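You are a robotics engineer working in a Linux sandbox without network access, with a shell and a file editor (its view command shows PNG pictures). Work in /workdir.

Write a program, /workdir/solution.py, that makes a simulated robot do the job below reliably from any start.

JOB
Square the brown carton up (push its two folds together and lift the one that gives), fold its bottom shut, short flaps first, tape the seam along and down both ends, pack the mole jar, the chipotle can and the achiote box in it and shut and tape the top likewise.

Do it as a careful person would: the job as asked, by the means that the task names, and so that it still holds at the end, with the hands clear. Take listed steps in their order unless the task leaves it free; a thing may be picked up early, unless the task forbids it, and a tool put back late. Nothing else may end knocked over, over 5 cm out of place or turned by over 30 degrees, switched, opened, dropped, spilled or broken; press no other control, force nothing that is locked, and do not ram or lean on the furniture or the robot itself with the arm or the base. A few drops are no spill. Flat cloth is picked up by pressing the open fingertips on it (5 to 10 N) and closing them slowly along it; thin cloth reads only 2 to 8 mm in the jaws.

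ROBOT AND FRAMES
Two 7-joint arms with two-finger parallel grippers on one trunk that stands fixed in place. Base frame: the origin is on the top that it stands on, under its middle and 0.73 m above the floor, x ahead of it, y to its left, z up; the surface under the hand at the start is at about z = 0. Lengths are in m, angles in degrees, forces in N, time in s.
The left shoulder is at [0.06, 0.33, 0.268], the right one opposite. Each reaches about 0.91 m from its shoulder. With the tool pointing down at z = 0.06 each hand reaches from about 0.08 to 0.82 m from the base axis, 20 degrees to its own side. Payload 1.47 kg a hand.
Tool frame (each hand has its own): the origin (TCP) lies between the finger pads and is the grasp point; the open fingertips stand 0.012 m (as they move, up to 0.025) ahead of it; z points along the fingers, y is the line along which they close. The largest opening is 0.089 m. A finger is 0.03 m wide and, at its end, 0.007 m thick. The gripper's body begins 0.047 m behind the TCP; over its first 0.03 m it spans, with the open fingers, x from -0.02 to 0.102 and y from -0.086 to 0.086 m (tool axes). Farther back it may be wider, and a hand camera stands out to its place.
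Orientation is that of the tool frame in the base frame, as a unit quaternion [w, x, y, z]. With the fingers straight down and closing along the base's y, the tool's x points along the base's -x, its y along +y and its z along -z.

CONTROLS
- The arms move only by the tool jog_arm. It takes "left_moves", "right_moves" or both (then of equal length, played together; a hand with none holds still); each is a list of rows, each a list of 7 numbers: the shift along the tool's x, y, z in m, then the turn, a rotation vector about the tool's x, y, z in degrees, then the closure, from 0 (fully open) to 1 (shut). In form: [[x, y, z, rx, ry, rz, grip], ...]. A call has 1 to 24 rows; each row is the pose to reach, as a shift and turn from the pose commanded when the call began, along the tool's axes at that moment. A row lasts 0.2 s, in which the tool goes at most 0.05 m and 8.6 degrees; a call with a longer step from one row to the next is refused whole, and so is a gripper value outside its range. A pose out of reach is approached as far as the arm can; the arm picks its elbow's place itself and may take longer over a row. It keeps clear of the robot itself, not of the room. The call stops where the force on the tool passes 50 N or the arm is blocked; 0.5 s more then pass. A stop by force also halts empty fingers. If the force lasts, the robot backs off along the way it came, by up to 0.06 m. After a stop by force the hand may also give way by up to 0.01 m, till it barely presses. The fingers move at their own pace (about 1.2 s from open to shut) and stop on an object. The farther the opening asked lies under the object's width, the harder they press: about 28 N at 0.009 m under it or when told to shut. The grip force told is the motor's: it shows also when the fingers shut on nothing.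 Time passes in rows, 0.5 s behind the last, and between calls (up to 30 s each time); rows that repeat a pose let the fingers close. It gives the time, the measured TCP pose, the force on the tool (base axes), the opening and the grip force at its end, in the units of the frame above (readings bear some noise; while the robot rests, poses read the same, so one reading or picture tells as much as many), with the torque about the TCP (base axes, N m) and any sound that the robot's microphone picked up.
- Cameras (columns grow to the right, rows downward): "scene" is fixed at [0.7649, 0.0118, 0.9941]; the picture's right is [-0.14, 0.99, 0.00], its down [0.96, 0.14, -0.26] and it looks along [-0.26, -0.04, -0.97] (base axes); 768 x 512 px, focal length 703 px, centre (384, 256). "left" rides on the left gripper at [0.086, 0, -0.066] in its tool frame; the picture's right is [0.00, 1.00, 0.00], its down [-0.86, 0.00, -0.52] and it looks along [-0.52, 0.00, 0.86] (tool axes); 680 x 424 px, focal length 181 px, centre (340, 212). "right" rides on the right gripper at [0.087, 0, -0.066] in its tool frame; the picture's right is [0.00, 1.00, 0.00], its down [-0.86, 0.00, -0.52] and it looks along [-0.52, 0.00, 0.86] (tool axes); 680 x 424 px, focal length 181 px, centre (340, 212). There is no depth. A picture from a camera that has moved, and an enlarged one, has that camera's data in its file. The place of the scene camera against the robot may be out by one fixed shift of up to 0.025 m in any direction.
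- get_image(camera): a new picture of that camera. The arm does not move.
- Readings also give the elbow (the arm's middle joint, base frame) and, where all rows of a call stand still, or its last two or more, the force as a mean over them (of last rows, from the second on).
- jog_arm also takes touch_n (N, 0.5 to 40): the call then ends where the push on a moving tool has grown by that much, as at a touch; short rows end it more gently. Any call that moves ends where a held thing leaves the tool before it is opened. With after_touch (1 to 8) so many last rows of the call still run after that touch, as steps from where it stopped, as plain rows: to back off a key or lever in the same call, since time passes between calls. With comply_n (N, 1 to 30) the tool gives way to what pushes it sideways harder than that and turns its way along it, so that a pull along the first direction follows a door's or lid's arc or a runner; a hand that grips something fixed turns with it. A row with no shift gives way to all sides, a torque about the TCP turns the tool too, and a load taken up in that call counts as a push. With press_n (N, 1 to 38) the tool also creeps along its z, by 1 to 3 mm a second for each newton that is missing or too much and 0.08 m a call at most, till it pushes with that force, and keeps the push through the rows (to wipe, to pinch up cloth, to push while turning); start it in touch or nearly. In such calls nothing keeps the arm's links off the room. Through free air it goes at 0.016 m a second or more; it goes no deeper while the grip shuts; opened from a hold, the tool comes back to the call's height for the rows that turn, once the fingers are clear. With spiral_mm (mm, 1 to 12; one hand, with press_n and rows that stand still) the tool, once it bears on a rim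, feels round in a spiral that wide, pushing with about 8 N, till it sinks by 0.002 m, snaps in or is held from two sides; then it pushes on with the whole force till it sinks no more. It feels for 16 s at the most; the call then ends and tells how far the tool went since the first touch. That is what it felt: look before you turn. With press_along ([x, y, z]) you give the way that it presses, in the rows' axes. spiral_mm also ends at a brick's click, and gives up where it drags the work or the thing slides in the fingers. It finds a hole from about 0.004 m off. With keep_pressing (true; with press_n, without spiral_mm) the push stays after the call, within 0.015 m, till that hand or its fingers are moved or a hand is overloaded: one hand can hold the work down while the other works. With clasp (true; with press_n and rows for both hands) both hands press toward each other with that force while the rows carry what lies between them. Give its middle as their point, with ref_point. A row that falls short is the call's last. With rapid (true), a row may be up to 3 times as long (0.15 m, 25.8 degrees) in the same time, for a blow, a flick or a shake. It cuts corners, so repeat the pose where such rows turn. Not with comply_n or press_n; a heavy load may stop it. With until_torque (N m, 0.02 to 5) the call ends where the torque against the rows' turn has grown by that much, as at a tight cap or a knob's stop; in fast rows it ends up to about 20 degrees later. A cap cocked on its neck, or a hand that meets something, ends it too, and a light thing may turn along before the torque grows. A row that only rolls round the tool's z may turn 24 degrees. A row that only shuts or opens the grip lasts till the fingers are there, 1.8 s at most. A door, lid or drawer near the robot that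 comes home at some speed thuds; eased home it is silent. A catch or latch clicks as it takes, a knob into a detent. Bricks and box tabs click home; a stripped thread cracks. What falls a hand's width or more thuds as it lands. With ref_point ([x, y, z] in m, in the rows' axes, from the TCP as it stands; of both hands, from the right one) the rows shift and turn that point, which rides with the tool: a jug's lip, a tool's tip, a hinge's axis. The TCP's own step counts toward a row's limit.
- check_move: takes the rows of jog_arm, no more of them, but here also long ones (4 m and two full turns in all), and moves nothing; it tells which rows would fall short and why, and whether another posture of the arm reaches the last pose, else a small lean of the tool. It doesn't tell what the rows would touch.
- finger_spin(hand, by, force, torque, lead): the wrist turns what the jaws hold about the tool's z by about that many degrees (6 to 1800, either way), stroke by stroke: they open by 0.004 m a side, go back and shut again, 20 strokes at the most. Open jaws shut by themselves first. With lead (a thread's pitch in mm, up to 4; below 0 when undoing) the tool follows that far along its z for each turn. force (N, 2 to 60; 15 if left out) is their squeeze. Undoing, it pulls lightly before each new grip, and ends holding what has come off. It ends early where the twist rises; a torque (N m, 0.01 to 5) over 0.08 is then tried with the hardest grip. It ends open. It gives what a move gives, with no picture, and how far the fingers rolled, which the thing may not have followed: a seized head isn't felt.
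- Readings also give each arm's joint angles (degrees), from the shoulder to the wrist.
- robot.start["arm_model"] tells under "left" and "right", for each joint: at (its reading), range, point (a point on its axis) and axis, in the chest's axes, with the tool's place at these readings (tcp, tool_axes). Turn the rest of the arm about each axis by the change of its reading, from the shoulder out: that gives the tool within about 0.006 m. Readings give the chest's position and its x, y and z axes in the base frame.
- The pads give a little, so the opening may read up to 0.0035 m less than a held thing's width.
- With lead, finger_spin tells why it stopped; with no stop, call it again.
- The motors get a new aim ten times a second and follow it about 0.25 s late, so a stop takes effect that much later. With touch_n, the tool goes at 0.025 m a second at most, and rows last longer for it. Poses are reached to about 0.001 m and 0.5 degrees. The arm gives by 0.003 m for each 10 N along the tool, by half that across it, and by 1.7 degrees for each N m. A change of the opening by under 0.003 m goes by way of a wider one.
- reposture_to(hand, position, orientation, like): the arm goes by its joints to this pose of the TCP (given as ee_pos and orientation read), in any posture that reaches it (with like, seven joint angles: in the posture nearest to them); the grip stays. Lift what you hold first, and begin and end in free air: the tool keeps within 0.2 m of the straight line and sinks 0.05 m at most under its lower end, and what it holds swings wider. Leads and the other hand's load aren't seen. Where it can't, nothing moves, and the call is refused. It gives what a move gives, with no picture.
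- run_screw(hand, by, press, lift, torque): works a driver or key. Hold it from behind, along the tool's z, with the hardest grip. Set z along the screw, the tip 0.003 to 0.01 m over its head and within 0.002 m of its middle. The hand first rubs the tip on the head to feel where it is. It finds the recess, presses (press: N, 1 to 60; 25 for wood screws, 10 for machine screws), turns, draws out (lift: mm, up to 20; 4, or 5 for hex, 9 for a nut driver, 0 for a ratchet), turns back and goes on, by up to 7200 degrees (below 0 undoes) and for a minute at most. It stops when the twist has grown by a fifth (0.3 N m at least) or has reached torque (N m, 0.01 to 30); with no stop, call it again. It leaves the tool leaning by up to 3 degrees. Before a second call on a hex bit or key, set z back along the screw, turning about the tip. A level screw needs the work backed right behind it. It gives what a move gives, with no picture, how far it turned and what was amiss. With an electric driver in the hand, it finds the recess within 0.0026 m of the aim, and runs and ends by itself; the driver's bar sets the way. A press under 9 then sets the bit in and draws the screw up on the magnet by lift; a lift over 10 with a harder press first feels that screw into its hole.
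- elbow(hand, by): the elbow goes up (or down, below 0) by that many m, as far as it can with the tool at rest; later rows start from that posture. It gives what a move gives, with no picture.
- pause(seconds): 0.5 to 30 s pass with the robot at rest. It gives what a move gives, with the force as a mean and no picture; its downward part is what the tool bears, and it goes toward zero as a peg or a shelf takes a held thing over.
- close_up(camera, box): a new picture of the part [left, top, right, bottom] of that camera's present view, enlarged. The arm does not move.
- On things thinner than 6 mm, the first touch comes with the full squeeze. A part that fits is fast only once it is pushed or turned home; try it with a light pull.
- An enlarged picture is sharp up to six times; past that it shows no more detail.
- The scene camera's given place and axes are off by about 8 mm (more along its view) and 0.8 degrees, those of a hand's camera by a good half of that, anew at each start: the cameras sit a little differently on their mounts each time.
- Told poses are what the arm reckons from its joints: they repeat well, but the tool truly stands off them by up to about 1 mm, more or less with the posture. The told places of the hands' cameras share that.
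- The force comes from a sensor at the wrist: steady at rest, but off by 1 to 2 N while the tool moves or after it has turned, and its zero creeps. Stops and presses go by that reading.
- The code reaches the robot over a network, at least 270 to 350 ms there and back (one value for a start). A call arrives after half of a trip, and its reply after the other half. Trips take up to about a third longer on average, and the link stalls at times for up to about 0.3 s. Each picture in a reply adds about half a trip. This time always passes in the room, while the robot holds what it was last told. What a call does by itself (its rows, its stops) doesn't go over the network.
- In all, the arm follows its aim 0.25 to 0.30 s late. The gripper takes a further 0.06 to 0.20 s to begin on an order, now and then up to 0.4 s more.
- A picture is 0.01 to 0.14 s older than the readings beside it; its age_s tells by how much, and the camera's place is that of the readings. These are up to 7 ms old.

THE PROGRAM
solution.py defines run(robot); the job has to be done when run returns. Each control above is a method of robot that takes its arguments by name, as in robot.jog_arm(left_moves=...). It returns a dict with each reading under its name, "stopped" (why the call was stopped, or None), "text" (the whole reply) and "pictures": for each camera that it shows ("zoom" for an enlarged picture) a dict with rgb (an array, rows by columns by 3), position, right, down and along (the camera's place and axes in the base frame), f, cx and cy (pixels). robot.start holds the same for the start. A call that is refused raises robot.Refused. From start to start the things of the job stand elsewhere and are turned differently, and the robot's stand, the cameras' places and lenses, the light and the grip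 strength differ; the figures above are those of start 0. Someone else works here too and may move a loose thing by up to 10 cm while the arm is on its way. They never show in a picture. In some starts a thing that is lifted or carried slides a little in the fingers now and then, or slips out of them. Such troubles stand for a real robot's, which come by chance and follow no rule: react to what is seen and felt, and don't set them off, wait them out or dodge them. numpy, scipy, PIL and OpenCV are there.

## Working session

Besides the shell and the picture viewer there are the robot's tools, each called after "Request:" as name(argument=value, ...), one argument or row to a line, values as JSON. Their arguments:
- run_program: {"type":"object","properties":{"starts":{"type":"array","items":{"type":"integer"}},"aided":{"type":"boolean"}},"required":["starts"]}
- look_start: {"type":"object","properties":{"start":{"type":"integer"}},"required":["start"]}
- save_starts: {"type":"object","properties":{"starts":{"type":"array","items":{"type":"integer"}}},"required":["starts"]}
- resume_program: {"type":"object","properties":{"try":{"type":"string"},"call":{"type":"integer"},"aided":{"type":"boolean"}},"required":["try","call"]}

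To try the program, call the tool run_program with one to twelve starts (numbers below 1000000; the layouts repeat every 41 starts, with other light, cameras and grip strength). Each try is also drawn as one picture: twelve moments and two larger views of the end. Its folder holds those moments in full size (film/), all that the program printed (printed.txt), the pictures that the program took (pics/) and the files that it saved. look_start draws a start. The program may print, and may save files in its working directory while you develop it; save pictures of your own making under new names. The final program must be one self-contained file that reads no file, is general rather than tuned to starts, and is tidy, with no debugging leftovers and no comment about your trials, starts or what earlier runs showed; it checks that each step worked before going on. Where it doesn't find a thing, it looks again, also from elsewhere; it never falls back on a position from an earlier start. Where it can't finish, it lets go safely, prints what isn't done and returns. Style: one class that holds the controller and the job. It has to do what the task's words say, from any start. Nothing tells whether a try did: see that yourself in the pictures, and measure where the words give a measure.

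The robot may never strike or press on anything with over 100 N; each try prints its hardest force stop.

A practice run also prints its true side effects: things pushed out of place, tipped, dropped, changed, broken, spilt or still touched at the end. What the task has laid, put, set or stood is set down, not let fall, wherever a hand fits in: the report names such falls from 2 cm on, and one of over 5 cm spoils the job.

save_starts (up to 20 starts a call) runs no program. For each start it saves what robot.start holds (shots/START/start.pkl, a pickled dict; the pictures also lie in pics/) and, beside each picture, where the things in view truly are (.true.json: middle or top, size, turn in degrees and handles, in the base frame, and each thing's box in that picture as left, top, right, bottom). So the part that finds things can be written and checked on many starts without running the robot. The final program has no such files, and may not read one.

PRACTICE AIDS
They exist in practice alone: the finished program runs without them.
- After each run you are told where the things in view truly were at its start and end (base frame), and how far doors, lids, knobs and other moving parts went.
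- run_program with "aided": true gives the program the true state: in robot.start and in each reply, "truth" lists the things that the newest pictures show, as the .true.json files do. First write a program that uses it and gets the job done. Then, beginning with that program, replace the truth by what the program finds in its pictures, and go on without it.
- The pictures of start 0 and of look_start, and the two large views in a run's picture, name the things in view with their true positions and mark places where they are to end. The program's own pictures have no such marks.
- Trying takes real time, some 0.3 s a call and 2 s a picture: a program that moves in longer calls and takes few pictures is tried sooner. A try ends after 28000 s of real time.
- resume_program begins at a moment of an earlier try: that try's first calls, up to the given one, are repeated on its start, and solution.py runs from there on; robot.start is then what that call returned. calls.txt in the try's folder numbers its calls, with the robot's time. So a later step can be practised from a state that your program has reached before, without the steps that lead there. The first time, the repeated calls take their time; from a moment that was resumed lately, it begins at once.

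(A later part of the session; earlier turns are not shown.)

```bash
cd /workdir && cat src/e_job.py
```

```text
    # ------------------------------------------------------------ handling

    def come_down(self, step, newtons=4):
        if not self.move([step], step=0.01, turn=3, touch_n=newtons):
            raise Trouble("a hand has come down on something")

    def squeeze(self):
        """How hard the hands press toward each other."""
        return (self.force("left") - self.force("right")) @ unit(self.aim["left"][0] - self.aim["right"][0]) / 2

    def take(self, hand, name, way, options=(None,)):
        """Grips a thing and gives the option that suits.

        way(pose, option) gives the grasp and the poses that the arm should be able to go on to."""
        def steps(pose, option):
            path = way(pose, option)
            return [{hand: w} for w in (moved(path[0], 0.09 * UP), *path)]

        (_, low, *_), option = self.approach(name, steps, options, ("scene", hand))
        if not self.move([low], step=0.01, touch_n=4):
            if norm(self.aim[hand][0] - low[hand][0]) > 0.008:
                raise Trouble(f"the fingers do not get round the {name}")
            self.shift(hand, 0.007 * UP)
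        self.grip(hand, 1.0)
        if not -0.006 < self.width(hand) - WIDTHS[name] < 0.008:
            self.grip(hand, low[hand][2])
            raise Trouble(f"the fingers have missed the {name}")
        home = self.home.get(name, [self.pose[name]])[0]
        self.home[name] = home, way(home, option)[0]
        self.held[hand] = name
        del self.things[name]
        return option

    def release(self, hand, pose, grip):
        """Lets go of a thing that now has this pose, and lifts the hand off it."""
        name = self.held.pop(hand)
        self.grip(hand, grip)
        self.shift(hand, 0.1 * UP)
        self.note(name, pose)

    def set_down(self, hand, pose, low):
        """Sets what a hand holds down in a pose, for which the hand's own is low."""
        self.reach([{hand: moved(low, rise * UP, 1.0)} for rise in (0.1, 0)])
        self.go(hand, moved(low, 0.06 * UP, 1.0), step=0.02)
        self.go(hand, moved(low, 0, 1.0), step=0.005, touch_n=8)
        self.release(hand, pose, low[2])

    def put_back(self, hand):
        """Sets what a hand holds down where it was first taken from."""
        name = self.held[hand]
        self.set_down(hand, *self.home[name])
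        del self.home[name]

    def slide(self, name, way, options, newtons):
        """Presses the right hand's fingertips on a thing and slides it over the table. way(pose, option) gives their first and last pose."""
        def steps(pose, option):
            first, last = way(pose, option)
            return [{"right": w} for w in (moved(first, (0.18 - first[0][2]) * UP), moved(first, 0.01 * UP), last)]

        _, low, end = self.approach(name, steps, options)[0]
        self.come_down(low)
        if not self.press("right", -UP, newtons, self.force("right"), 0.0005, 0.025):
            raise Trouble(f"the fingertips have missed the {name}")
        self.go("right", moved(end["right"], (self.aim["right"][0] - end["right"][0]) * UP), step=0.008, turn=2, touch_n=14)
        self.shift("right", 0.08 * UP)

    # ------------------------------------------------------------ squaring

    def fold_step(self, pose, angle, gap=0.0, rise=0.0, sink=0.0, seat=0.0):
        """Both hands at the two folds of a carton that lies on a long wall with this pose and stands open by this angle.

        Each has an edge of a fingertip in the groove of its fold, or stands a gap off it.
        rise lifts both hands, sink lowers the one at the upper fold and seat the one on the table."""
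        middle, along, _ = axes_of(pose)
        lifter = "left" if along[1] > 0 else "right"
        lean = np.interp(angle, (60, 88), (7, 26))
        low = middle - (LONG / 2 + gap + CARD * sin(angle)) * along + (0.03 * sin(lean) + rise - seat) * UP
        high = middle + (LONG / 2 + SHORT * cos(angle) + gap) * along + (CARD + SHORT * sin(angle) + rise - sink) * UP
        half, tip = fingertip(0.75)
        R = frame(-UP * cos(22) - along * sin(22), np.cross(along, UP) * SIDE[lifter])
        return {lifter: (high - R @ vec(0, -SIDE[lifter] * half, tip), R, 0.75), OTHER[lifter]: poke(low, -along, lean, edge=-0.015)}

    @staticmethod
    def lower_wall(pose):
        """The pose of the wall on which a flat or half-open carton lies, and how far it stands open."""
        angle = 90 - pose[3] if len(pose) > 3 else 2.0
        return vec(*placed(-SHORT / 2 * cos(angle) * X, pose[:3])[:2], pose[2]), angle

    def make_room(self):
        """Slides the flat carton aside if the fingers have no room at its folds."""
        def room(pose):
            step = self.fold_step(*self.lower_wall(pose), gap=0.012)
            return min(gap_to_blocks(self.rim(pose), 0, self.blocks(("carton", "table"))),
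                       *(self.hand_gap(h, [step[h]], ("carton", "table")) for h in HANDS))

        def way(pose, goal):
            return [poke(placed(vec(-0.02, 0, 0.014), p), axes_of(p)[2], 0, 0.0) for p in (pose, goal)]

        now = self.pose["carton"]
        print("room", room(now))  # DEV
        if room(now) > 0.004:
            return
        changes = [vec(x, y, turn) for x in (-0.04, -0.02, 0, 0.02) for y in np.arange(-0.075, 0.08, 0.015) for turn in range(-16, 17, 8)]
        goal = now + max(changes, key=lambda c: min(room(now + c), 0.014) - 0.08 * norm(c * (1, 1, 0.004)))
        print("drag", goal - now, room(goal))  # DEV
        self.slide("carton", way, [goal], 7)
        self.note("carton", goal)

    def raising(self, pose, end):
        """Steps that come down at the folds and open the carton till it lies square with the pose end."""
        wall, start = self.lower_wall(pose)
        steps = [self.fold_step(wall, start, 0.012, 0.13), self.fold_step(wall, start, 0.012, 0.002)]
        for share in np.linspace(0.05, 1, 14):
            angle = start + (88 - start) * share
            steps.append(self.fold_step(wall + (end - wall) * share ** 2, angle, np.interp(angle, (8, 45, 88), (-0.014, -0.004, 0.0))))
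        return steps

    def raise_walls(self):
        """Pushes the two folds together and lifts the one that gives, till the carton lies square."""
        form, self.form = self.form, "lying tube"
        end = self.best_place(TIPPING, *self.clasp_needs(partial(self.tipping, *self.tips()[0])))
        self.form = form
        self.note("carton", self.pose["carton"])
        steps = self.approach("carton", self.raising, [end])[0]
        wall, start = self.lower_wall(self.pose["carton"])
        self.move([self.fold_step(wall, start, 0.012, 0.025)])
        self.come_down(steps[1], 5)
        rest, flat = self.squeeze(), start < 10

        def push(way, least, **options):
            if not self.move(way, **options):
                self.move([self.fold_step(wall, start, -0.007), steps[1]], step=0.012)
                raise Trouble("the fold does not give")
            if flat and self.squeeze() - rest < least:
                raise Trouble("a finger has come off its fold")

        push([self.fold_step(wall, start, gap, seat=0.001) for gap in (0.007, -0.007)], 3, step=0.004)
        if flat:
            push([self.fold_step(wall, 7, gap, seat=0.001) for gap in (-0.014, -0.02 - 0.002 * self.failures)], 12, step=0.003)
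            self.show("pushed")  # DEV
        del self.things["carton"]
        push(steps[3:9], 2, step=0.012, touch_n=12)
        push(steps[9:], -np.inf, step=0.012)
        self.form = "lying tube"
        self.note("carton", (*end, 0))
        self.show("up")  # DEV

    def crease_folds(self, overbend):
        """Bends the lying carton past square by its upper fold, so that it springs back to square."""
        wall = self.pose["carton"][:3]
        lifter, stay = self.fold_step(wall, 90)

        def bent(angle):
            return self.fold_step(wall, angle, (CARD - 0.005 * cos(angle)) / sin(angle), sink=np.interp(angle, (90, 125), (0.009, 0.006)))[lifter]

        self.go(lifter, bent(90), step=0.002)
        self.show("press")  # DEV
        out, inward = -axes_of(wall)[1], min(self.near_side(stay) - self.aim[stay][0][0], 0) * X
        if not self.go(stay, poke(self.aim[stay][0] + 0.08 * UP + 0.06 * out + 0.7 * inward, out, 16),
                       poke(self.aim[stay][0] + 0.22 * UP + 0.11 * out + inward, out, 8)):
            raise Trouble("a hand does not get out of the way")
        self.go(lifter, *map(bent, np.linspace(90, overbend, 8)), step=0.012)
        self.call("pause", seconds=10)
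        self.show("bent")  # DEV
        self.go(lifter, *map(bent, np.linspace(overbend, 90, 8)), step=0.012)
        self.show("back")  # DEV
        self.shift(lifter, 0.05 * UP + 0.02 * axes_of(wall)[1], step=0.01)

    def square(self):
        if self.failures:
            self.form = "lying tube"
            self.find("carton")
            if self.pose["carton"][3] > 81:
                self.form = "flat"
                self.note("carton", self.pose["carton"][:3])
        if self.form == "flat":
            self.make_room()
        self.raise_walls()
        self.crease_folds(145 + 2 * self.failures)
        self.find("carton")
        if abs(self.pose["carton"][3]) > 9:
            raise Trouble("the carton does not stay square")

    # ------------------------------------------------- turning with two hands

    @staticmethod
    def clasp_way(course, hand, pose, style):
        """One hand's steps to come down beside the carton, clasp it, take it along a course and let go.

        course(pose) gives its track of (middle, heading, roll), the half of its length and the tool's least lean."""
        track, half, lean = course(pose)

        def step(point, turn, roll, gap, rise=0.0):
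            along = rot(UP, turn) @ X
            return {hand: poke(point + SIDE[hand] * (half + gap) * along + rise * UP, SIDE[hand] * along,
                               lean + style[1], 0.5, rot(along, -roll - style[0]), -0.015)}

        return ([step(*track[0], 0.03, 0.05), step(*track[0], 0.016)] + [step(*w, -0.008) for w in track]
                + [step(*track[-1], 0.02), step(*track[-1], 0.035, 0.05)])

    def clasp_needs(self, course):
        return [(partial(self.clasp_way, course, hand), STYLES) for hand in HANDS]

    def carry(self, course, form, goal):
        """Clasps the carton between both hands and takes it along a course, at whose end it has this form and pose."""
        def way(pose, styles):
            return [{**left, **right} for left, right in zip(*(self.clasp_way(course, h, pose, s) for h, s in zip(HANDS, styles)))]

        def options(pose):
            return [[self.choose(partial(one, pose), styles)[0] for one, styles in self.clasp_needs(course)]]

        steps, option = self.approach("carton", way, options)
        self.come_down(steps[1])
        rest = self.squeeze()
        try:
            self.move(steps[2:3], step=0.005)
            print("clasp", option, round(self.squeeze() - rest, 1))  # DEV
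            if self.squeeze() - rest < 3:
                raise Trouble("the hands have missed the carton")
            del self.things["carton"]
            there = self.move(steps[3:-3], step=0.02, turn=5)
            if not there and steps_between(self.aim["left"], steps[-3]["left"], 0.02, 5) > 3:
                self.move([{h: moved(self.aim[h], -0.005 * UP) for h in HANDS}], step=0.002)
                raise Trouble("the carton was stopped on its way")
            self.form = form
            self.note("carton", goal)
            self.move(steps[-3:-2], step=0.002)
            self.show("carried %.1f" % (self.squeeze() - rest))  # DEV
        finally:
            apart = unit((self.aim["left"][0] - self.aim["right"][0]) * (1, 1, 0))
            self.move([{h: moved(self.aim[h], 0.028 * SIDE[h] * apart) for h in HANDS}], step=0.008)
            self.move([{h: moved(self.aim[h], 0.015 * SIDE[h] * apart + 0.05 * UP) for h in HANDS}])

    def tips(self):
        """The three quarter turns: which way round, the carton's half depth and height before, and where it is clasped."""
        return ((np.sign(sin(self.pose["carton"][2])), TUBE, FLANK, (0, 0.006)),
                (-1, FLANK, TALL / 2, (0, 0.035)), (-1, TALL / 2, FLANK, (-0.024, 0)))

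    @staticmethod
    def tipping(way_round, depth, height, hold, pose):
        """The course of a quarter turn about the carton's length: its far side goes up if way_round is 1, down if it is -1.

        hold is where the hands clasp its ends: away from the robot and up, from their middle."""
        (middle, along, across), track = axes_of(pose, left=True), []
        for share, rise in ((0, 0), *((s, 0.008) for s in np.linspace(0, 1, 10)), (1, 0.001)):
            angle = 90 * share * way_round
            point = middle + (height * cos(angle) + depth * abs(sin(angle)) + rise) * UP
            track.append((point + rot(along, -angle) @ (hold[0] * across + hold[1] * UP), heading(along), angle - 45 * way_round))
        return track, END, 29 + abs(sum(pose[3:]))

    def tip_over(self, number, form):
        if self.form != form:
            if number:
                self.set_for(TIPPING, *(need for tip in self.tips()[number:] for need in self.clasp_needs(partial(self.tipping, *tip))))
            self.carry(partial(self.tipping, *self.tips()[number]), form, self.pose["carton"][:3])
        self.upright = number == 2
        self.find("carton")

    def swivel(self, goal):
        """Turns and shifts the carton on the table to this pose, in as many holds as it takes."""
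        height, lean = {"tube": (0.15, 28), "low": (0.075, 16), "lying": (0.14, 16), "open": (0.075, 28), "tall": (0.155, 16)}[self.form]

        def course(skew, end, pose):
            track = [(self.off_leaflet(pose + (end - pose) * share, 0.012) if share else pose, rise)
                     for share, rise in ((0, 0), *((s, 0.005) for s in np.linspace(0, 1, 9)), (1, 0))]
            return [(vec(*p[:2], height + rise), p[2] + skew, 0) for p, rise in track], self.size()[int(abs(wrap(skew, 180)) > 45)] / 2, lean

        for _ in range(6):
            now = self.pose["carton"]
            lead = np.clip(goal[2] - now[2], -16, 16) / 2
            skew = 90 + wrap(now[2] - 90 + lead, 90) - lead - now[2]  # from the seam to the line between the hands
            last, end, best = abs(goal[2] + skew - 90) < 50, self.off_leaflet(goal), -np.inf
            for x, aside in product((goal[0], 0.5), (0, 0.04, -0.04)) if not last else ():
                stop = self.off_leaflet(vec(x, goal[1] + aside, 90 + 45 * np.sign(lead) - skew))
                needs = self.clasp_needs(partial(course, skew, stop))
                mark = min(self.choose(partial(way, now), styles, best=best)[1] for way, styles in needs)
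                if mark > best and (not aside or gap_to_blocks(self.rim(stop), 0, self.blocks(("carton", "table", "leaflet"))) > 0.025):
                    best, end = mark, stop
                if best > 0.3:
< truncated lines 281-295 >
...------------ folding

    def deck(self):
        """The height of the side that is being shut."""
        return LOW if self.upright else TALL

    def short_flap_way(self, start, end, radius, pose, roll):
        middle, along, across = axes_of(pose, left=True)

        def step(angle, off=0.0, rise=0.0):
            edge, lean = 0.015 if angle > 75 else -0.015, np.interp(angle, (0, 65), (2, 15))
            out = END - CARD / 2 - (radius - edge) * sin(angle) + (CARD / 2 + off) * cos(angle)
            up = self.deck() - 0.006 + (radius - edge) * cos(angle) + (CARD / 2 + off) * sin(angle) + rise
            point = middle + sin(roll) * (0.1 * across + 0.006 * UP) + up * UP
            return {h: poke(point + SIDE[h] * out * along, SIDE[h] * along, lean, 1.0, rot(along, -roll), edge) for h in HANDS}

        return [step(start, 0.022, 0.05), step(start, 0.018), *map(step, np.linspace(start, end, 11)), step(110), step(90), step(80, 0, 0.1)]

    def bend_short_flaps(self, start, end, radius, seconds):
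        """Takes both short flaps from one angle to another with the fingertips, holds them there and lets go."""
        steps = self.approach("carton", partial(self.short_flap_way, start, end, radius), (0, 12, 24))[0]
        self.come_down(steps[1], 6)
        bent = self.move(steps[2:-3], step=0.006, touch_n=14)
        self.call("pause", seconds=seconds if bent else 0.5)
        pushes = {h: self.force(h) for h in HANDS}
        self.show("shorts")  # DEV
        if not bent:
            raise Trouble("something is in the way of a short flap")
        self.move(steps[-3:], step=0.015)
        self.call("pause", seconds=0.5)
        self.show("shorts %.1f %.1f" % tuple(norm(pushes[h] - self.force(h)) for h in HANDS))  # DEV
        if min(norm(pushes[h] - self.force(h)) for h in HANDS) < 0.8:
            raise Trouble("a hand has missed its short flap")
        self.form = "low trough" if self.upright else "tall trough"

    def fold_short_flaps(self):
        """Folds the short flaps in, then creases them so far that they spring back to level."""
        if "trough" not in self.form:
            self.bend_short_flaps(0, 115, 0.062, 1)
        self.bend_short_flaps(65, 150, 0.076, 15)

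    def hold_pose(self, pose, rise=0.0, opened=1.0):
        """The left hand with a finger on each long flap or, before it has opened, with both on the far one."""
        middle, along, across = axes_of(pose, left=True)
        point = middle + 0.05 * along + 0.03 * (1 - opened) * across + (self.deck() + rise) * UP
        return poke(point, along, 42, 1 - 0.7 * opened, edge=0.015)

    def long_flap_way(self, pose, _=None):
        middle, along, across = axes_of(pose, left=True)

        def step(angle, off=0.0, rise=0.0):
            off += CARD / 2 + 0.007 * cos(angle)
            radius = np.interp(angle, (30, 90), (0.064, 0.057))
            out, up = FLANK - CARD / 2 - radius * sin(angle) + off * cos(angle), radius * cos(angle) + off * sin(angle) + rise
            return {h: poke(middle + s * along + SIDE[h] * out * across + (self.deck() - CARD / 2 + up) * UP, SIDE[h] * along, 42, edge=0.015)
                    for h, s in zip(HANDS, (0.05, -0.004))}

        return [step(0, 0.03, 0.05), step(0, 0.022)] + [step(a, -0.004 * sin(a)) for a in range(0, 91, 10)]

    def fold_long_flaps(self):
        """Bends both long flaps in and leaves the left hand holding them down."""
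        steps = self.approach("carton", self.long_flap_way)[0]
        pose = self.pose["carton"]
        self.come_down(steps[1])
        if not self.move(steps[2:], step=0.008, touch_n=18):
            self.show("jam")  # DEV
            self.move(steps[4::-1], step=0.015)
            self.bend_short_flaps(65, 155, 0.076, 30)
            raise Trouble("the long flaps catch on the short ones")
        self.show("longs")  # DEV
        self.form = "low" if self.upright else "tall"
        self.note("carton", pose)
        along = axes_of(pose, left=True)[1]
        for opened in (0.25, 0.5, 0.75, 1):
            place, R, grip = self.hold_pose(pose, 0.003 * opened - 0.001, opened)
            self.go("left", (place, rot(along, 5) @ R, grip))
        self.go("left", self.hold_pose(pose, -0.007), step=0.002, turn=2)
        self.holding_down = True
        self.shift("right", 0.02 * UP, step=0.005)
        self.shift("right", 0.04 * UP - 0.03 * along)
        if not 4 < self.force("left")[2] < 25:
            self.let_go()
            raise Trouble("the left hand does not hold the long flaps down")
        self.show("held")  # DEV

    def hold_down(self):
        self.approach("carton", lambda pose, _: [{"left": self.hold_pose(pose, rise)} for rise in (0.08, 0)])
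        self.come_down({"left": self.hold_pose(self.pose["carton"], 0.012)}, 5)
        if self.go("left", self.hold_pose(self.pose["carton"], -0.01), step=0.004, touch_n=5):
            raise Trouble("the left hand has missed the carton")
        self.go("left", self.hold_pose(self.pose["carton"], -0.007), step=0.003)
        self.holding_down = True

    def let_go(self):
        along = axes_of(self.pose["carton"], left=True)[1]
        self.holding_down = False
        self.go("left", moved(self.aim["left"], 0.025 * UP), moved(self.aim["left"], 0.08 * UP + 0.1 * along + 0.05 * X + 0.05 * Y))

    # -------------------------------------------------------------- taping

    def gun_grasp(self, pose, tilt):
        place = placed(as_it_lies(vec(GUN_GRIP - 0.02 * (self.lie == "upside down"), 0, 0.029), self.lie), pose) + 0.008 * UP
        return [(place, frame(-UP, -axes_of(pose)[1]) @ rot(Y, -tilt), 0.35)]

    @staticmethod
    def somersault(pose, _=None):
        """The way of a hand that takes the gun by its handle's end, swings it through below and lays it on its other side."""
        track = ((-0.03, 0, 0.027, 0, 0), (0.02, 0, 0.32, 0, 0), (0.05, -0.008, 0.33, 60, 12), (0.05, -0.008, 0.29, 60, 12),
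                 *((0.29 * cos(a) - 0.03 - a / 2500, 0.06 * cos(a) - 0.03, 0.29 * sin(a) + 0.037 * cos(a), 8 + 0.85 * a, 12)
                   for a in (60, 45, 30, 15, 0)))
        return [(placed(vec(*place), pose), rot(UP, turn) @ frame(-UP, -axes_of(pose)[1]) @ rot(Y, lean), 0.35) for *place, lean, turn in track]

    def fetch_gun(self):
        """Moves the fallen gun to where there is room to work with it."""
        spots = [vec(x, self.home["tape gun"][0][1] + y, 180) for x in (0.58, 0.63, 0.68) for y in (0, -0.04, 0.04)]
        spot = self.choose(lambda pose: [{"right": w} for w in self.somersault(pose)], spots, ("tape gun", "table"))[0]
        self.gun_tilt = self.take("right", "tape gun", self.gun_grasp, (*GUN_TILTS, -24, 10))
        self.shift("right", 0.06 * UP, step=0.012)
        self.set_down("right", spot, self.gun_grasp(spot, self.gun_tilt)[0])

    def right_the_gun(self):
        """Looks how the fallen gun lies, draws it into reach and turns it the right way up."""
        def push(pose, lean):
            return [{"right": poke(placed(vec(HUB[0], y, z), pose), X, lean)} for y, z in ((0.07, 0.17), (0.06, 0.085), (-0.03, 0.085))]

        def draw_in(pose, option):
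            top = placed(as_it_lies(HUB + 0.029 * UP, self.lie), pose) + 0.029 * UP
            by = (placed(HUB, self.home["tape gun"][0]) - top) * (1, 1, 0)
            return [poke(top + s * unit(by), rot(UP, option[0]) @ X, option[1], 0.45, edge=-0.015) for s in (0, min(norm(by), 0.18))]

        def grasp(tilt):
            return [{"right": w} for w in self.gun_grasp(self.pose["tape gun"], tilt)]

        for _ in range(6):
            self.stand_back()
            self.find("tape gun")
            self.fence()
            if self.lie == "on edge":
                steps = self.approach("tape gun", push, (0, -20), ("scene", "right"))[0]
                self.come_down(steps[1])
                self.move(steps[2:], step=0.005, touch_n=6)
                self.shift("right", 0.08 * UP)
            elif (norm(placed(HUB, self.pose["tape gun"]) - placed(HUB, self.home["tape gun"][0])) > 0.04
                  and self.choose(grasp, GUN_TILTS, ("tape gun", "table"))[1] < 0.2):
                self.slide("tape gun", draw_in, list(product((0, 40, -40), (0, -15, -30))), 11)
            elif self.lie == "upside down":
                self.fetch_gun()
                self.take("right", "tape gun", self.somersault)
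                self.go("right", *(moved(w, 0, 1.0) for w in self.somersault(self.pose["tape gun"])), step=0.015, turn=5)
                self.release("right", vec(*placed(0.22 * X, self.pose["tape gun"])[:2], 12), 0.35)
            else:
                return
        raise Trouble("the tape gun does not lie the right way up")

    def on_gun(self, point):
        """Where a point of the held gun is."""
        place, axes = self.measured("right")
        return place + axes @ rot(Y, self.gun_tilt) @ point

    def handle_width(self):
        """How wide the gun's red handle looks to the hand that holds it; this changes if it tilts in the fingers."""
        picture = self.robot.get_image(camera="right")["pictures"]["right"]
        view = View(picture, self.cameras["right"], np.zeros((0, 3)), np.zeros(0))
        u, v = view.project(self.on_gun(vec(0.07, 0, -0.009)))[0].astype(int)
        return (view.colour("red")[v - 15:v + 15, u - 80:u + 80] > 0).sum(1).mean()

    def take_gun(self):
        """Lifts the gun off the table and tells how wide its handle looks."""
        if "tape gun" in self.home:
            self.right_the_gun()
        self.gun_tilt = self.take("right", "tape gun", self.gun_grasp, GUN_TILTS)
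        gripped = self.handle_width()
        self.shift("right", 0.08 * UP, step=0.012)
        return gripped

    def bring_gun(self):
        """Brings the gun to the start of a strip, and looks how it then lies in the fingers."""
        gripped = self.take_gun()
        self.reach(self.strip_way(self.pose["carton"]))
        tilt = 43 * (self.handle_width() / max(gripped, 1) - 1.015)
        print("handle %.1f" % tilt)  # DEV
        if abs(tilt) > 8:
            raise Trouble("the tape gun has slid in the fingers")
        self.gun_tilt += tilt

    def roller_at(self, along_seam, height, pose=None):
        """The right hand with the gun upright and its roller at this place over the carton's middle line."""
        middle, along, across = axes_of(self.pose["carton"] if pose is None else pose, left=True)
        R = rot(across, 8) @ frame(across, UP)
        return middle + along_seam * along + (self.deck() + height) * UP - R @ ROLLER, R @ rot(Y, -self.gun_tilt), 1.0

    def strip_way(self, pose, _=None):
        wall, low = -END - ROLLER_RADIUS, -0.05 if self.upright else -0.056
        track = (wall - 0.04, low), (wall - 0.005, low), (wall, 0.02), (0.035, 0.012), (0.045, 0.055), (wall - 0.045, 0.05)
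        return [{"right": self.roller_at(*w, pose)} for w in track]

    def roll(self, by, press, newtons, rest, give, most):
        """Presses the roller on the carton and rolls it on, as long as the carton is not pushed away."""
        if not self.press("right", press, newtons, rest, give, most):
            raise Trouble("the roller does not bear on the carton")
        self.shift("right", by, step=0.0045)
        print("roll", (self.force("right") - rest).round(1), len(self.sounds))  # DEV
        if (rest - self.force("right")) @ unit(by) > 4:
            self.shift("right", -0.01 * unit(by) - 0.01 * press)
            raise Trouble("the roller has caught on something")

    def lay_strip(self):
        """Rolls tape up the carton's right end and along the seam to past its middle, and draws the gun off."""
        (middle, along, _), steps = axes_of(self.pose["carton"], left=True), self.strip_way(self.pose["carton"])
        rest, self.sounds = self.force("right"), []
        self.move(steps[1:2], step=0.015)
        for most in (0.04, 0.006):
            self.roll((0.0195 if self.upright else 0.0225) * UP, along, 5.1, rest, 0.002, most)
        self.press("right", along, 5.1, rest, 0.002, 0.006)
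        wall = (self.on_gun(ROLLER) - middle) @ along
        print("wall", wall + END + ROLLER_RADIUS)  # DEV
        hop = (-0.006, -0.008), (0, 0.026), (0.024, 0.025), (0.028, 0.017)
        self.go("right", *(self.roller_at(wall + on, height) for on, height in hop), step=0.012)
        self.roll(0.04 * along, -UP, 7, rest, 0.0006, 0.035)
        if "rip" not in self.sounds:
            raise Trouble("no tape comes off the roll")
        self.let_go()
        for _ in range(2):
            self.roll(0.05 * along, -UP, 7, rest, 0.0006, 0.01)
        self.new_strip = True
        self.move(steps[-2:] + steps[:1], step=0.03)

    def face_the_end(self):
        """Takes the right hand to where its camera sees the carton's right end and its seam."""
        def way(roll):
            middle, along, _ = axes_of(self.pose["carton"], left=True)
            return [{"right": poke(middle - (END + 0.03) * along + (self.deck() + 0.05) * UP, -along, 12, 0.0, rot(along, -roll))}]

        self.reach(way(self.choose(way, ROLLS, ("carton",))[0]))

    def check_strip(self):
        """Looks whether the tape's colour shows all along the strip, on both sides of the seam."""
        self.face_the_end()
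        views = self.find("carton")
        middle, along, across = axes_of(self.pose["carton"], left=True)
        wall = [middle - END * along + (self.deck() - down) * UP for down in (0.05, 0.032, 0.012)]
        top = [middle + s * along + self.deck() * UP for s in np.arange(-0.112, 0.015, 0.02)]
        points, shows = np.array(wall + top)[:, None, None] + vec((-0.012, -0.042), (0.012, 0.042))[..., None] * across, 0
        for view in views:
            tones = np.mean([view.sample(points + d * across) for d in (-0.003, 0, 0.003)], 0)
            contrast = np.nan_to_num(np.abs(tones[:, :, 0] - tones[:, :, 1])[..., :2].sum(-1))
            contrast[:len(wall)] *= (view.place - middle) @ along < -END - 0.03
            shows = np.maximum(shows, contrast)
        print("tape", np.int32(100 * shows.min(1)))  # DEV
        self.new_strip = False
        if shows.min() < 0.09:
            raise Trouble("the tape has not stuck all along")

    def tape_half(self):
        if not self.new_strip:
            if self.holding_down:
                self.face_the_end()
                self.find("carton")
            else:
                self.hold_down()
            self.bring_gun()
            self.lay_strip()
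        if "tape gun" in self.home:
            if not self.held:
                self.take_gun()
            self.put_back("right")
        self.check_strip()
        self.taped_at = self.pose["carton"][2]

    def face_the_gun(self):
        self.set_for(TAPING, (self.strip_way, [None]), (self.long_flap_way, [None]), (partial(self.short_flap_way, 0, 150, 0.07), (0, 12, 24)))

    def turn_round(self):
        self.set_for(TAPING, (self.strip_way, [None]), near=self.taped_at - 180)
```

```bash
cd /workdir && cat src/c_motion.py
```

```text
class Packer:
    """Drives both arms and does the job."""

    def __init__(self, robot):
        self.robot, self.reply = robot, robot.start
        self.rng = np.random.default_rng(0)
        self.arm = {h: Arm(robot.start["arm_model"][h], np.array(robot.start["chest position"])) for h in HANDS}
        self.aim = {h: (*self.measured(h), 0.0) for h in HANDS}  # commanded place, axes and grip
        self.held = {}  # hand: the name of what it holds
        self.home = {}  # name: the pose that a thing was first taken from, and the hand's pose to set it there
        self.things = {}  # name: obstacle blocks
        self.pose = {}  # name: x, y and heading
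        self.form = "flat"  # the carton's shape
        self.upright = False  # whether its top is up
        self.free = -0.6, 0.46  # between these y the table is known to be free of the room
        self.table_end = None  # how far out the carton's middle may stand
        self.taped_at = None  # the carton's heading when the last strip was laid
        self.new_strip = False  # whether a strip has been laid and not yet looked at
        self.lie = "tape gun"  # how the gun lies on the table
        self.gun_tilt = 0.0  # how far the gun is tilted in the fingers
        self.failures = 0  # how often the present step has gone wrong
        self.holding_down = False  # whether the left hand presses on the carton
        self.sounds = []
        self.cameras = {"left": new_camera(1), "right": new_camera(1), "scene": new_camera(0.5)}

    # ------------------------------------------------------------ readings

    def measured(self, hand):
        w, x, y, z = self.reply[hand + "_orientation"]
        return np.array(self.reply[hand + "_ee_pos"]), Rotation.from_quat([x, y, z, w]).as_matrix()

    def joints(self, hand):
        return np.array(self.reply[hand + "_joint angles"])

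    def force(self, hand):
        return np.array(self.reply.get(hand + "_mean force", self.reply[hand + "_wrist_force"]))

    def width(self, hand):
        return self.reply[hand + "_gripper_width"]

    def tool_balls(self, hand, grip):
        """Balls round a hand and what it holds, in its tool frame."""
        load = np.reshape(LOADS.get(self.held.get(hand), ()), (-1, 4))
        if hand == "right":
            load[:, :3] = load[:, :3] @ rot(Y, self.gun_tilt).T
        return np.vstack([hand_balls(grip), load])

    def check_held(self):
        for hand, name in self.held.items():
            if self.width(hand) < WIDTHS[name] - 0.008 or self.reply[hand + "_gripper_force"] < 6:
                self.call("pause", seconds=2)
                if self.width(hand) < WIDTHS[name] - 0.008:
                    del self.held[hand]
                    self.note(name, self.pose[name])
                    raise Trouble(f"the {name} has slipped from the fingers")

    # -------------------------------------------------------------- moving

    def move(self, steps, step=0.04, turn=7.5, **options):
        """Plays steps {hand: (place, axes, grip)} one after the other. Tells whether they ran to their end."""
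        rows, last = [], dict(self.aim)
        for goals in steps:
            n = max(steps_between(last[h], goal, step, turn) for h, goal in goals.items())
            rows += [dict(zip(goals, row)) for row in zip(*(between(last[h], goal, n) for h, goal in goals.items()))]
            last.update(goals)
        while rows:
            batch, before = rows[:int(np.ceil(len(rows) / np.ceil(len(rows) / 22)))], dict(self.aim)
            moves = {}
            for h in batch[0]:
                self.guard(h, [row[h] for row in batch])
                p0, R0, _ = self.aim[h]
                moves[h + "_moves"] = [np.r_[R0.T @ (p - p0), rotvec(R0.T @ R), g].tolist() for p, R, g in (r[h] for r in batch)]
            self.call("jog_arm", **moves, **options)
            self.aim.update(batch[-1])
            stopped = self.reply["stopped"]
            if stopped:
                if "as much as" not in stopped: print("halt", stopped[8:100])  # DEV
                self.settle(before, batch[0])
            self.check_held()
            if stopped:
                row = min(int(re.search(r"row (\d+)", stopped + "row 99")[1]), len(batch))
                return PARTED in stopped and self.move(rows[row - 1:], step, turn, **options)
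            rows = rows[len(batch):]
            for h, (place, axes, grip) in batch[-1].items():
                (p, R), give = self.measured(h), norm(self.force(h))
                if norm(place - p) > 0.006 + 0.0012 * give or norm(rotvec(axes.T @ R)) > 3 + 0.4 * give:
                    print("astray", h, place - p, self.joints(h), self.reply["text"].split("time:")[0])  # DEV
                    self.aim[h], stopped = (p, R, grip), True
            if stopped:
                return False
        return True

    def call(self, control, **arguments):
        self.reply = getattr(self.robot, control)(**arguments)
        self.sounds += (self.reply.get("heard") or "").replace(",", " ").split()

    def settle(self, before, moving):
        """After a stop both hands stay where they are; the left one takes up its push on the carton again."""
        self.aim = {h: (*self.measured(h), self.aim[h][2]) for h in HANDS}
        if self.holding_down and "left" not in moving:
            self.move([{"left": before["left"]}])

    def go(self, hand, *poses, **options):
        return self.move([{hand: pose} for pose in poses], **options)

    def shift(self, hand, by, **options):
        return self.go(hand, moved(self.aim[hand], by), **options)

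    def grip(self, hand, closure):
        return self.go(hand, moved(self.aim[hand], 0, closure))

    def press(self, hand, way, newtons, rest, give, most):
        """Edges along a way till the push, over the force at rest, is as asked. give: metres for each newton."""
        gone = 0.0
        for _ in range(12):
            missing = newtons + (self.force(hand) - rest) @ way
            if abs(missing) < 0.3 + 0.08 * newtons:
                return True
            by = float(np.clip(missing * give, -0.008, min(0.008, most - gone)))
            gone += by
            if abs(by) < 1e-4 or not self.shift(hand, by * way, step=0.004):
                break
        return abs(missing) < 0.4 * newtons

    # ------------------------------------------------------------ planning

    def blocks(self, but=()):
        return [b for name, blocks in self.things.items() if name not in but for b in blocks]

    def body(self, hand, q, grip):
        """Centres and radii of the balls round an arm, its hand and its load."""
        arm, tool = self.arm[hand], self.tool_balls(hand, grip)
        p, R = arm.pose(q)
        return (np.concatenate([arm.balls(q), p[:, None] + tool[:, :3] @ np.swapaxes(R, 1, 2)], 1),
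                np.r_[arm.radii, tool[:, 3]])

    def standing(self, hand):
        centres, radii = self.body(hand, self.joints(hand)[None], self.aim[hand][2])
        return centres[0], radii

    def hand_gap(self, hand, path, but=(), avoid=None):
        """How near a hand and its load come to the things, and to the balls to avoid, along a path."""
        path = densify(path)
        tools = [self.tool_balls(hand, grip) for _, _, grip in path]
        centres = np.array([p + tool[:, :3] @ R.T for (p, R, _), tool in zip(path, tools)])
        gap = gap_to_blocks(centres, tools[0][:, 3], self.blocks(but)).min()
        return gap if avoid is None else min(gap, gap_to_balls(centres, tools[0][:, 3], *avoid).min() - 0.01)

    def follow(self, hand, q, path, avoid=None):
        """Tracks a path from each posture. Gives their marks (above 0: it can be done) and their tracks."""
        arm, tracks, worst, haste = self.arm[hand], [], np.zeros(len(q)), np.zeros(len(q))
        for p, R, _ in densify(path):
            new, error = arm.solve(q, p, R, 3)
            worst, haste = np.maximum(worst, error / 0.004), np.maximum(haste, np.abs(new - q).max(1))
            tracks.append(new)
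            q = new
        tracks = np.stack(tracks, 1)
        balls = arm.balls(tracks.reshape(-1, 7))
        gap = gap_to_blocks(balls, arm.radii, self.blocks())
        if avoid is not None:
            gap = np.minimum(gap, gap_to_balls(balls, arm.radii, *avoid) - 0.01)
        gap, slack = gap.reshape(len(q), -1).min(1), arm.slack(tracks).min(1)
        mark = np.minimum.reduce([(gap - 0.005) / 0.05, (slack - 3) / 25, (45 - haste) / 28]).clip(None, 1)
        return np.where(worst > 1, np.minimum(mark, 0) - np.log(np.maximum(worst, 1)), mark), tracks

    def explain(self, hand, track):  # DEV
        if track is None: return print(hand, "no posture")  # DEV
        arm = self.arm[hand]; G = {n: gap_to_blocks(arm.balls(track)[:, :, None], arm.radii[:, None], b).min(0) for n, b in self.things.items()}  # DEV
        n = min(G, key=lambda n: G[n].min())  # DEV
        print(hand, n, "gap %.3f ball %d slack %.0f haste %.0f" % (G[n].min(), G[n].argmin(), arm.slack(track).min(), np.abs(np.diff(track, axis=0)).max(initial=0)), track[arm.slack(track).argmin()].round())  # DEV
    def guard(self, hand, rows):
        """Refuses rows that would run the arm into something."""
        arm = self.arm[hand]
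        track = self.follow(hand, self.joints(hand)[None], [self.aim[hand]] + rows[::-3][::-1])[1][0]
        gaps = gap_to_blocks(arm.balls(track), arm.radii, self.blocks())
        if gaps.min() < min(0, gaps[0] - 0.005):
            self.explain(hand, track)  # DEV
            raise Trouble(f"the {hand} arm would hit something")

    def plan(self, hand, path, avoid=None, tries=160):
        """The best posture to begin a path in: its mark and its track."""
        now = self.joints(hand)
        q = self.arm[hand].postures(path[0][0], path[0][1], now, self.rng, tries)
        if not len(q):
            return -9.0, None
        marks, tracks = self.follow(hand, q, path, avoid)
        elbow = self.arm[hand].balls(q)[:, 6, 2]
        far = 0.0004 * (1 + 2 * self.failures) * norm(q - now)
        best = np.argmax(np.minimum(marks, 0.3 + 0.25 * marks) - far + 0.6 * elbow - np.abs(q) @ AWKWARD - (marks < 0))
        return marks[best], tracks[best]

    def route(self, hand, goal, margin=0.03):
        """Postures by which an arm gets to a goal through free air, with this margin or, failing that, a smaller one."""
        arm, grip, start = self.arm[hand], self.aim[hand][2], self.joints(hand)
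        blocks, other, own = self.blocks(), self.standing(OTHER[hand]), len(ARM_BALLS)

        def gaps(q):
            centres, radii = self.body(hand, q, grip)
            foot = [block(arm.points[0] - 0.15 * UP, np.eye(3), (0.11, 0.11, 0.3))]
            return np.minimum.reduce([gap_to_blocks(centres, radii, blocks), gap_to_balls(centres, radii, *other) - 0.01,
                                      gap_to_blocks(centres[:, own - 4:], radii[own - 4:], foot),
                                      gap_to_balls(centres[:, own - 3:], radii[own - 3:], centres[:, :7], radii[:7]),
                                      gap_to_balls(centres[:, own + 1:], radii[own + 1:], centres[:, 7:12], radii[7:12]) + 0.01])

        ends = gaps(np.array([start, goal])) - 0.003

        def free(a, b):
            q = np.linspace(a, b, int(np.abs(b - a).max() / 3) + 2)
            need = np.minimum(margin, np.minimum(ends[0] + 0.0005 * norm(q - start), ends[1] + 0.0005 * norm(q - goal)))
            return (gaps(q) >= need).all()

        def chain(tree, k):
            return [] if k < 0 else chain(tree, tree[k][1]) + [tree[k][0]]

        if hand not in self.held and free(start, goal):
            return [goal]
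        line = np.linspace(start, goal, 5)
        p, R = arm.pose(line)
        for rise in (0, 0.04, 0.08, 0.13):  # the tool keeps over the straight line, and as low as it can
            places = np.linspace(p[0], p[-1], 5) + rise * vec(0, 0.8, 1, 0.8, 0)[:, None] * UP
            way = arm.solve(line, places, R, 8, turned=False)[0]
            if arm.slack(way[1:-1]).min() > 5 and all(map(free, way, way[1:])):
                return way[1:]
        trees = [(start, -1)], [(goal, -1)]
        for tree in trees:  # straight up is the likeliest way out
            p, R = arm.pose(tree[0][0][None])
            for rise in (0.06, 0.13, 0.22):
                q = arm.solve(tree[-1][0][None], p[0] + rise * UP, R[0], 8)[0][0]
                if q[3] > 35 and free(tree[-1][0], q):
                    tree.append((q, len(tree) - 1))
        pairs = sorted(product(range(len(trees[0])), range(len(trees[1]))), key=max)
        for attempt in range(int(4.5 / margin)):
            for i, j in pairs:
                if free(trees[0][i][0], trees[1][j][0]):
                    way, short = chain(trees[0], i) + chain(trees[1], j)[::-1], []
                    while len(way) > 1:
                        way = way[next(k for k in range(len(way) - 1, 0, -1) if k == 1 or free(way[0], way[k])):]
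                        short.append(way[0])
                    return short
            side, pairs = attempt % 2, []
            target = start + (goal - start) * self.rng.random() + self.rng.normal(0, 20 + attempt / 25, 7)
            target = np.clip(target, arm.range[0] + 8, arm.range[1] - 8)
            k = int(np.argmin([norm(q - target) for q, _ in trees[side]]))
            origin = trees[side][k][0]
            q = origin + (target - origin) * min(1, self.rng.uniform(20, 90) / norm(target - origin))
            if q[3] > 35 and free(origin, q):
                trees[side].append((q, k))
                mate = int(np.argmin([norm(w - q) for w, _ in trees[1 - side]]))
                pairs = [(mate, len(trees[1]) - 1) if side else (len(trees[0]) - 1, mate)]
        if margin > 0.005:
            return self.route(hand, goal, margin / 2)
        print("route", start.round(), goal.round(), ends, len(trees[0]), len(trees[1]))  # DEV
        raise Trouble(f"there is no free way for the {hand} arm")

    def swing(self, hand, q, depth=0):
        """Goes to a posture along the straight line between the joint angles."""
        way = np.linspace(self.joints(hand), q, 15)
        p, R = self.arm[hand].pose(way)
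        bulge = norm(p - np.linspace(p[0], p[-1], 15)).max()
        short = np.ptp(way, axis=0).max() < (45 if hand in self.held else 100)
        if depth >= 3 or (short and bulge < 0.12 and p[:, 2].min() > min(p[0, 2], p[-1, 2]) - 0.03):
            try:
                before = dict(self.aim)
                self.call("reposture_to", hand=hand, position=p[-1].tolist(), like=q.tolist(),
                          orientation=np.roll(Rotation.from_matrix(R[-1]).as_quat(), 1).tolist())
                self.aim[hand], stopped = (*self.measured(hand), self.aim[hand][2]), self.reply["stopped"]
                if np.abs(q - self.joints(hand)).max() > 8 or stopped: print("swing", hand, q.round(), self.joints(hand), stopped)  # DEV
                if stopped:
                    self.settle(before, [hand])
                self.check_held()
                if not stopped:
                    return
                if PARTED not in stopped or depth > 4:
                    raise Trouble(f"the {hand} arm was stopped on its way")
            except self.robot.Refused as refusal:
                print("refused", hand, depth, q.round(), refusal)  # DEV
                if depth >= 3:
                    if not self.go(hand, *[(a, b, self.aim[hand][2]) for a, b in zip(p[2::3], R[2::3])]):
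                        raise Trouble(f"the {hand} arm cannot get on")
                    return
        self.swing(hand, (self.joints(hand) + q) / 2, depth + 1)
        self.swing(hand, q, depth + 1)

    def glide(self, hand, path):
        """Takes a load to the start of a path along straight lines. Tells whether the arm can go that way."""
        now, goal, other = self.aim[hand], path[0], self.standing(OTHER[hand])
        high = [moved(w, (max(now[0][2], goal[0][2]) - w[0][2]) * UP) for w in (now, *between(now, goal, 2))]
        for lead in ([now, goal], [now, high[1], goal], [now, *high, goal]):
            if self.hand_gap(hand, lead, avoid=other) > 0.008 and self.follow(hand, self.joints(hand)[None], lead + path, other)[0][0] > 0.25:
                return self.go(hand, *lead[1:], step=0.03)
        print("no glide", hand)  # DEV
        return False

    def reach(self, steps):
        """Brings the hands to the first of the steps, in postures that suit all of them."""
        goals = {}
        for hand in steps[0]:
            if hand in self.held and self.glide(hand, [step[hand] for step in steps]):
                return
            avoid = None if OTHER[hand] in steps[0] else self.standing(OTHER[hand])
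            mark, track = self.plan(hand, [step[hand] for step in steps], avoid)
            if mark < 0.4: print("reach", round(mark, 2), end=" "); self.explain(hand, track)  # DEV
            if mark < -0.1:
                raise Trouble(f"the {hand} arm has no room to work")
            goals[hand] = track[0]

        def room(hand):
            return gap_to_balls(*self.body(hand, goals[hand][None], 0), *self.standing(OTHER[hand]))[0]

        for hand in sorted(goals, key=room, reverse=True):
            for q in self.route(hand, goals[hand]):
                self.swing(hand, q)
        self.move(steps[:1])

    def choose(self, way, options, but=("carton", "table"), best=-np.inf, first=None):
        """The first option whose way leaves hands and arms enough room, or else the one that leaves most, and its mark.

        With first, the hands' room counts in only so many steps."""
        choice = None
        for option in options:
            steps = way(option)
            paths = {hand: [step[hand] for step in steps] for hand in steps[0]}
            mark = min(self.hand_gap(hand, path[:first], but) for hand, path in paths.items()) / 0.02
            for hand, path in paths.items():
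                if mark > best:
                    mark = min(mark, self.plan(hand, path, tries=40)[0])
            if mark > best:
                best, choice = mark, option
            if best > ROOMY:
                break
        return choice, best
```

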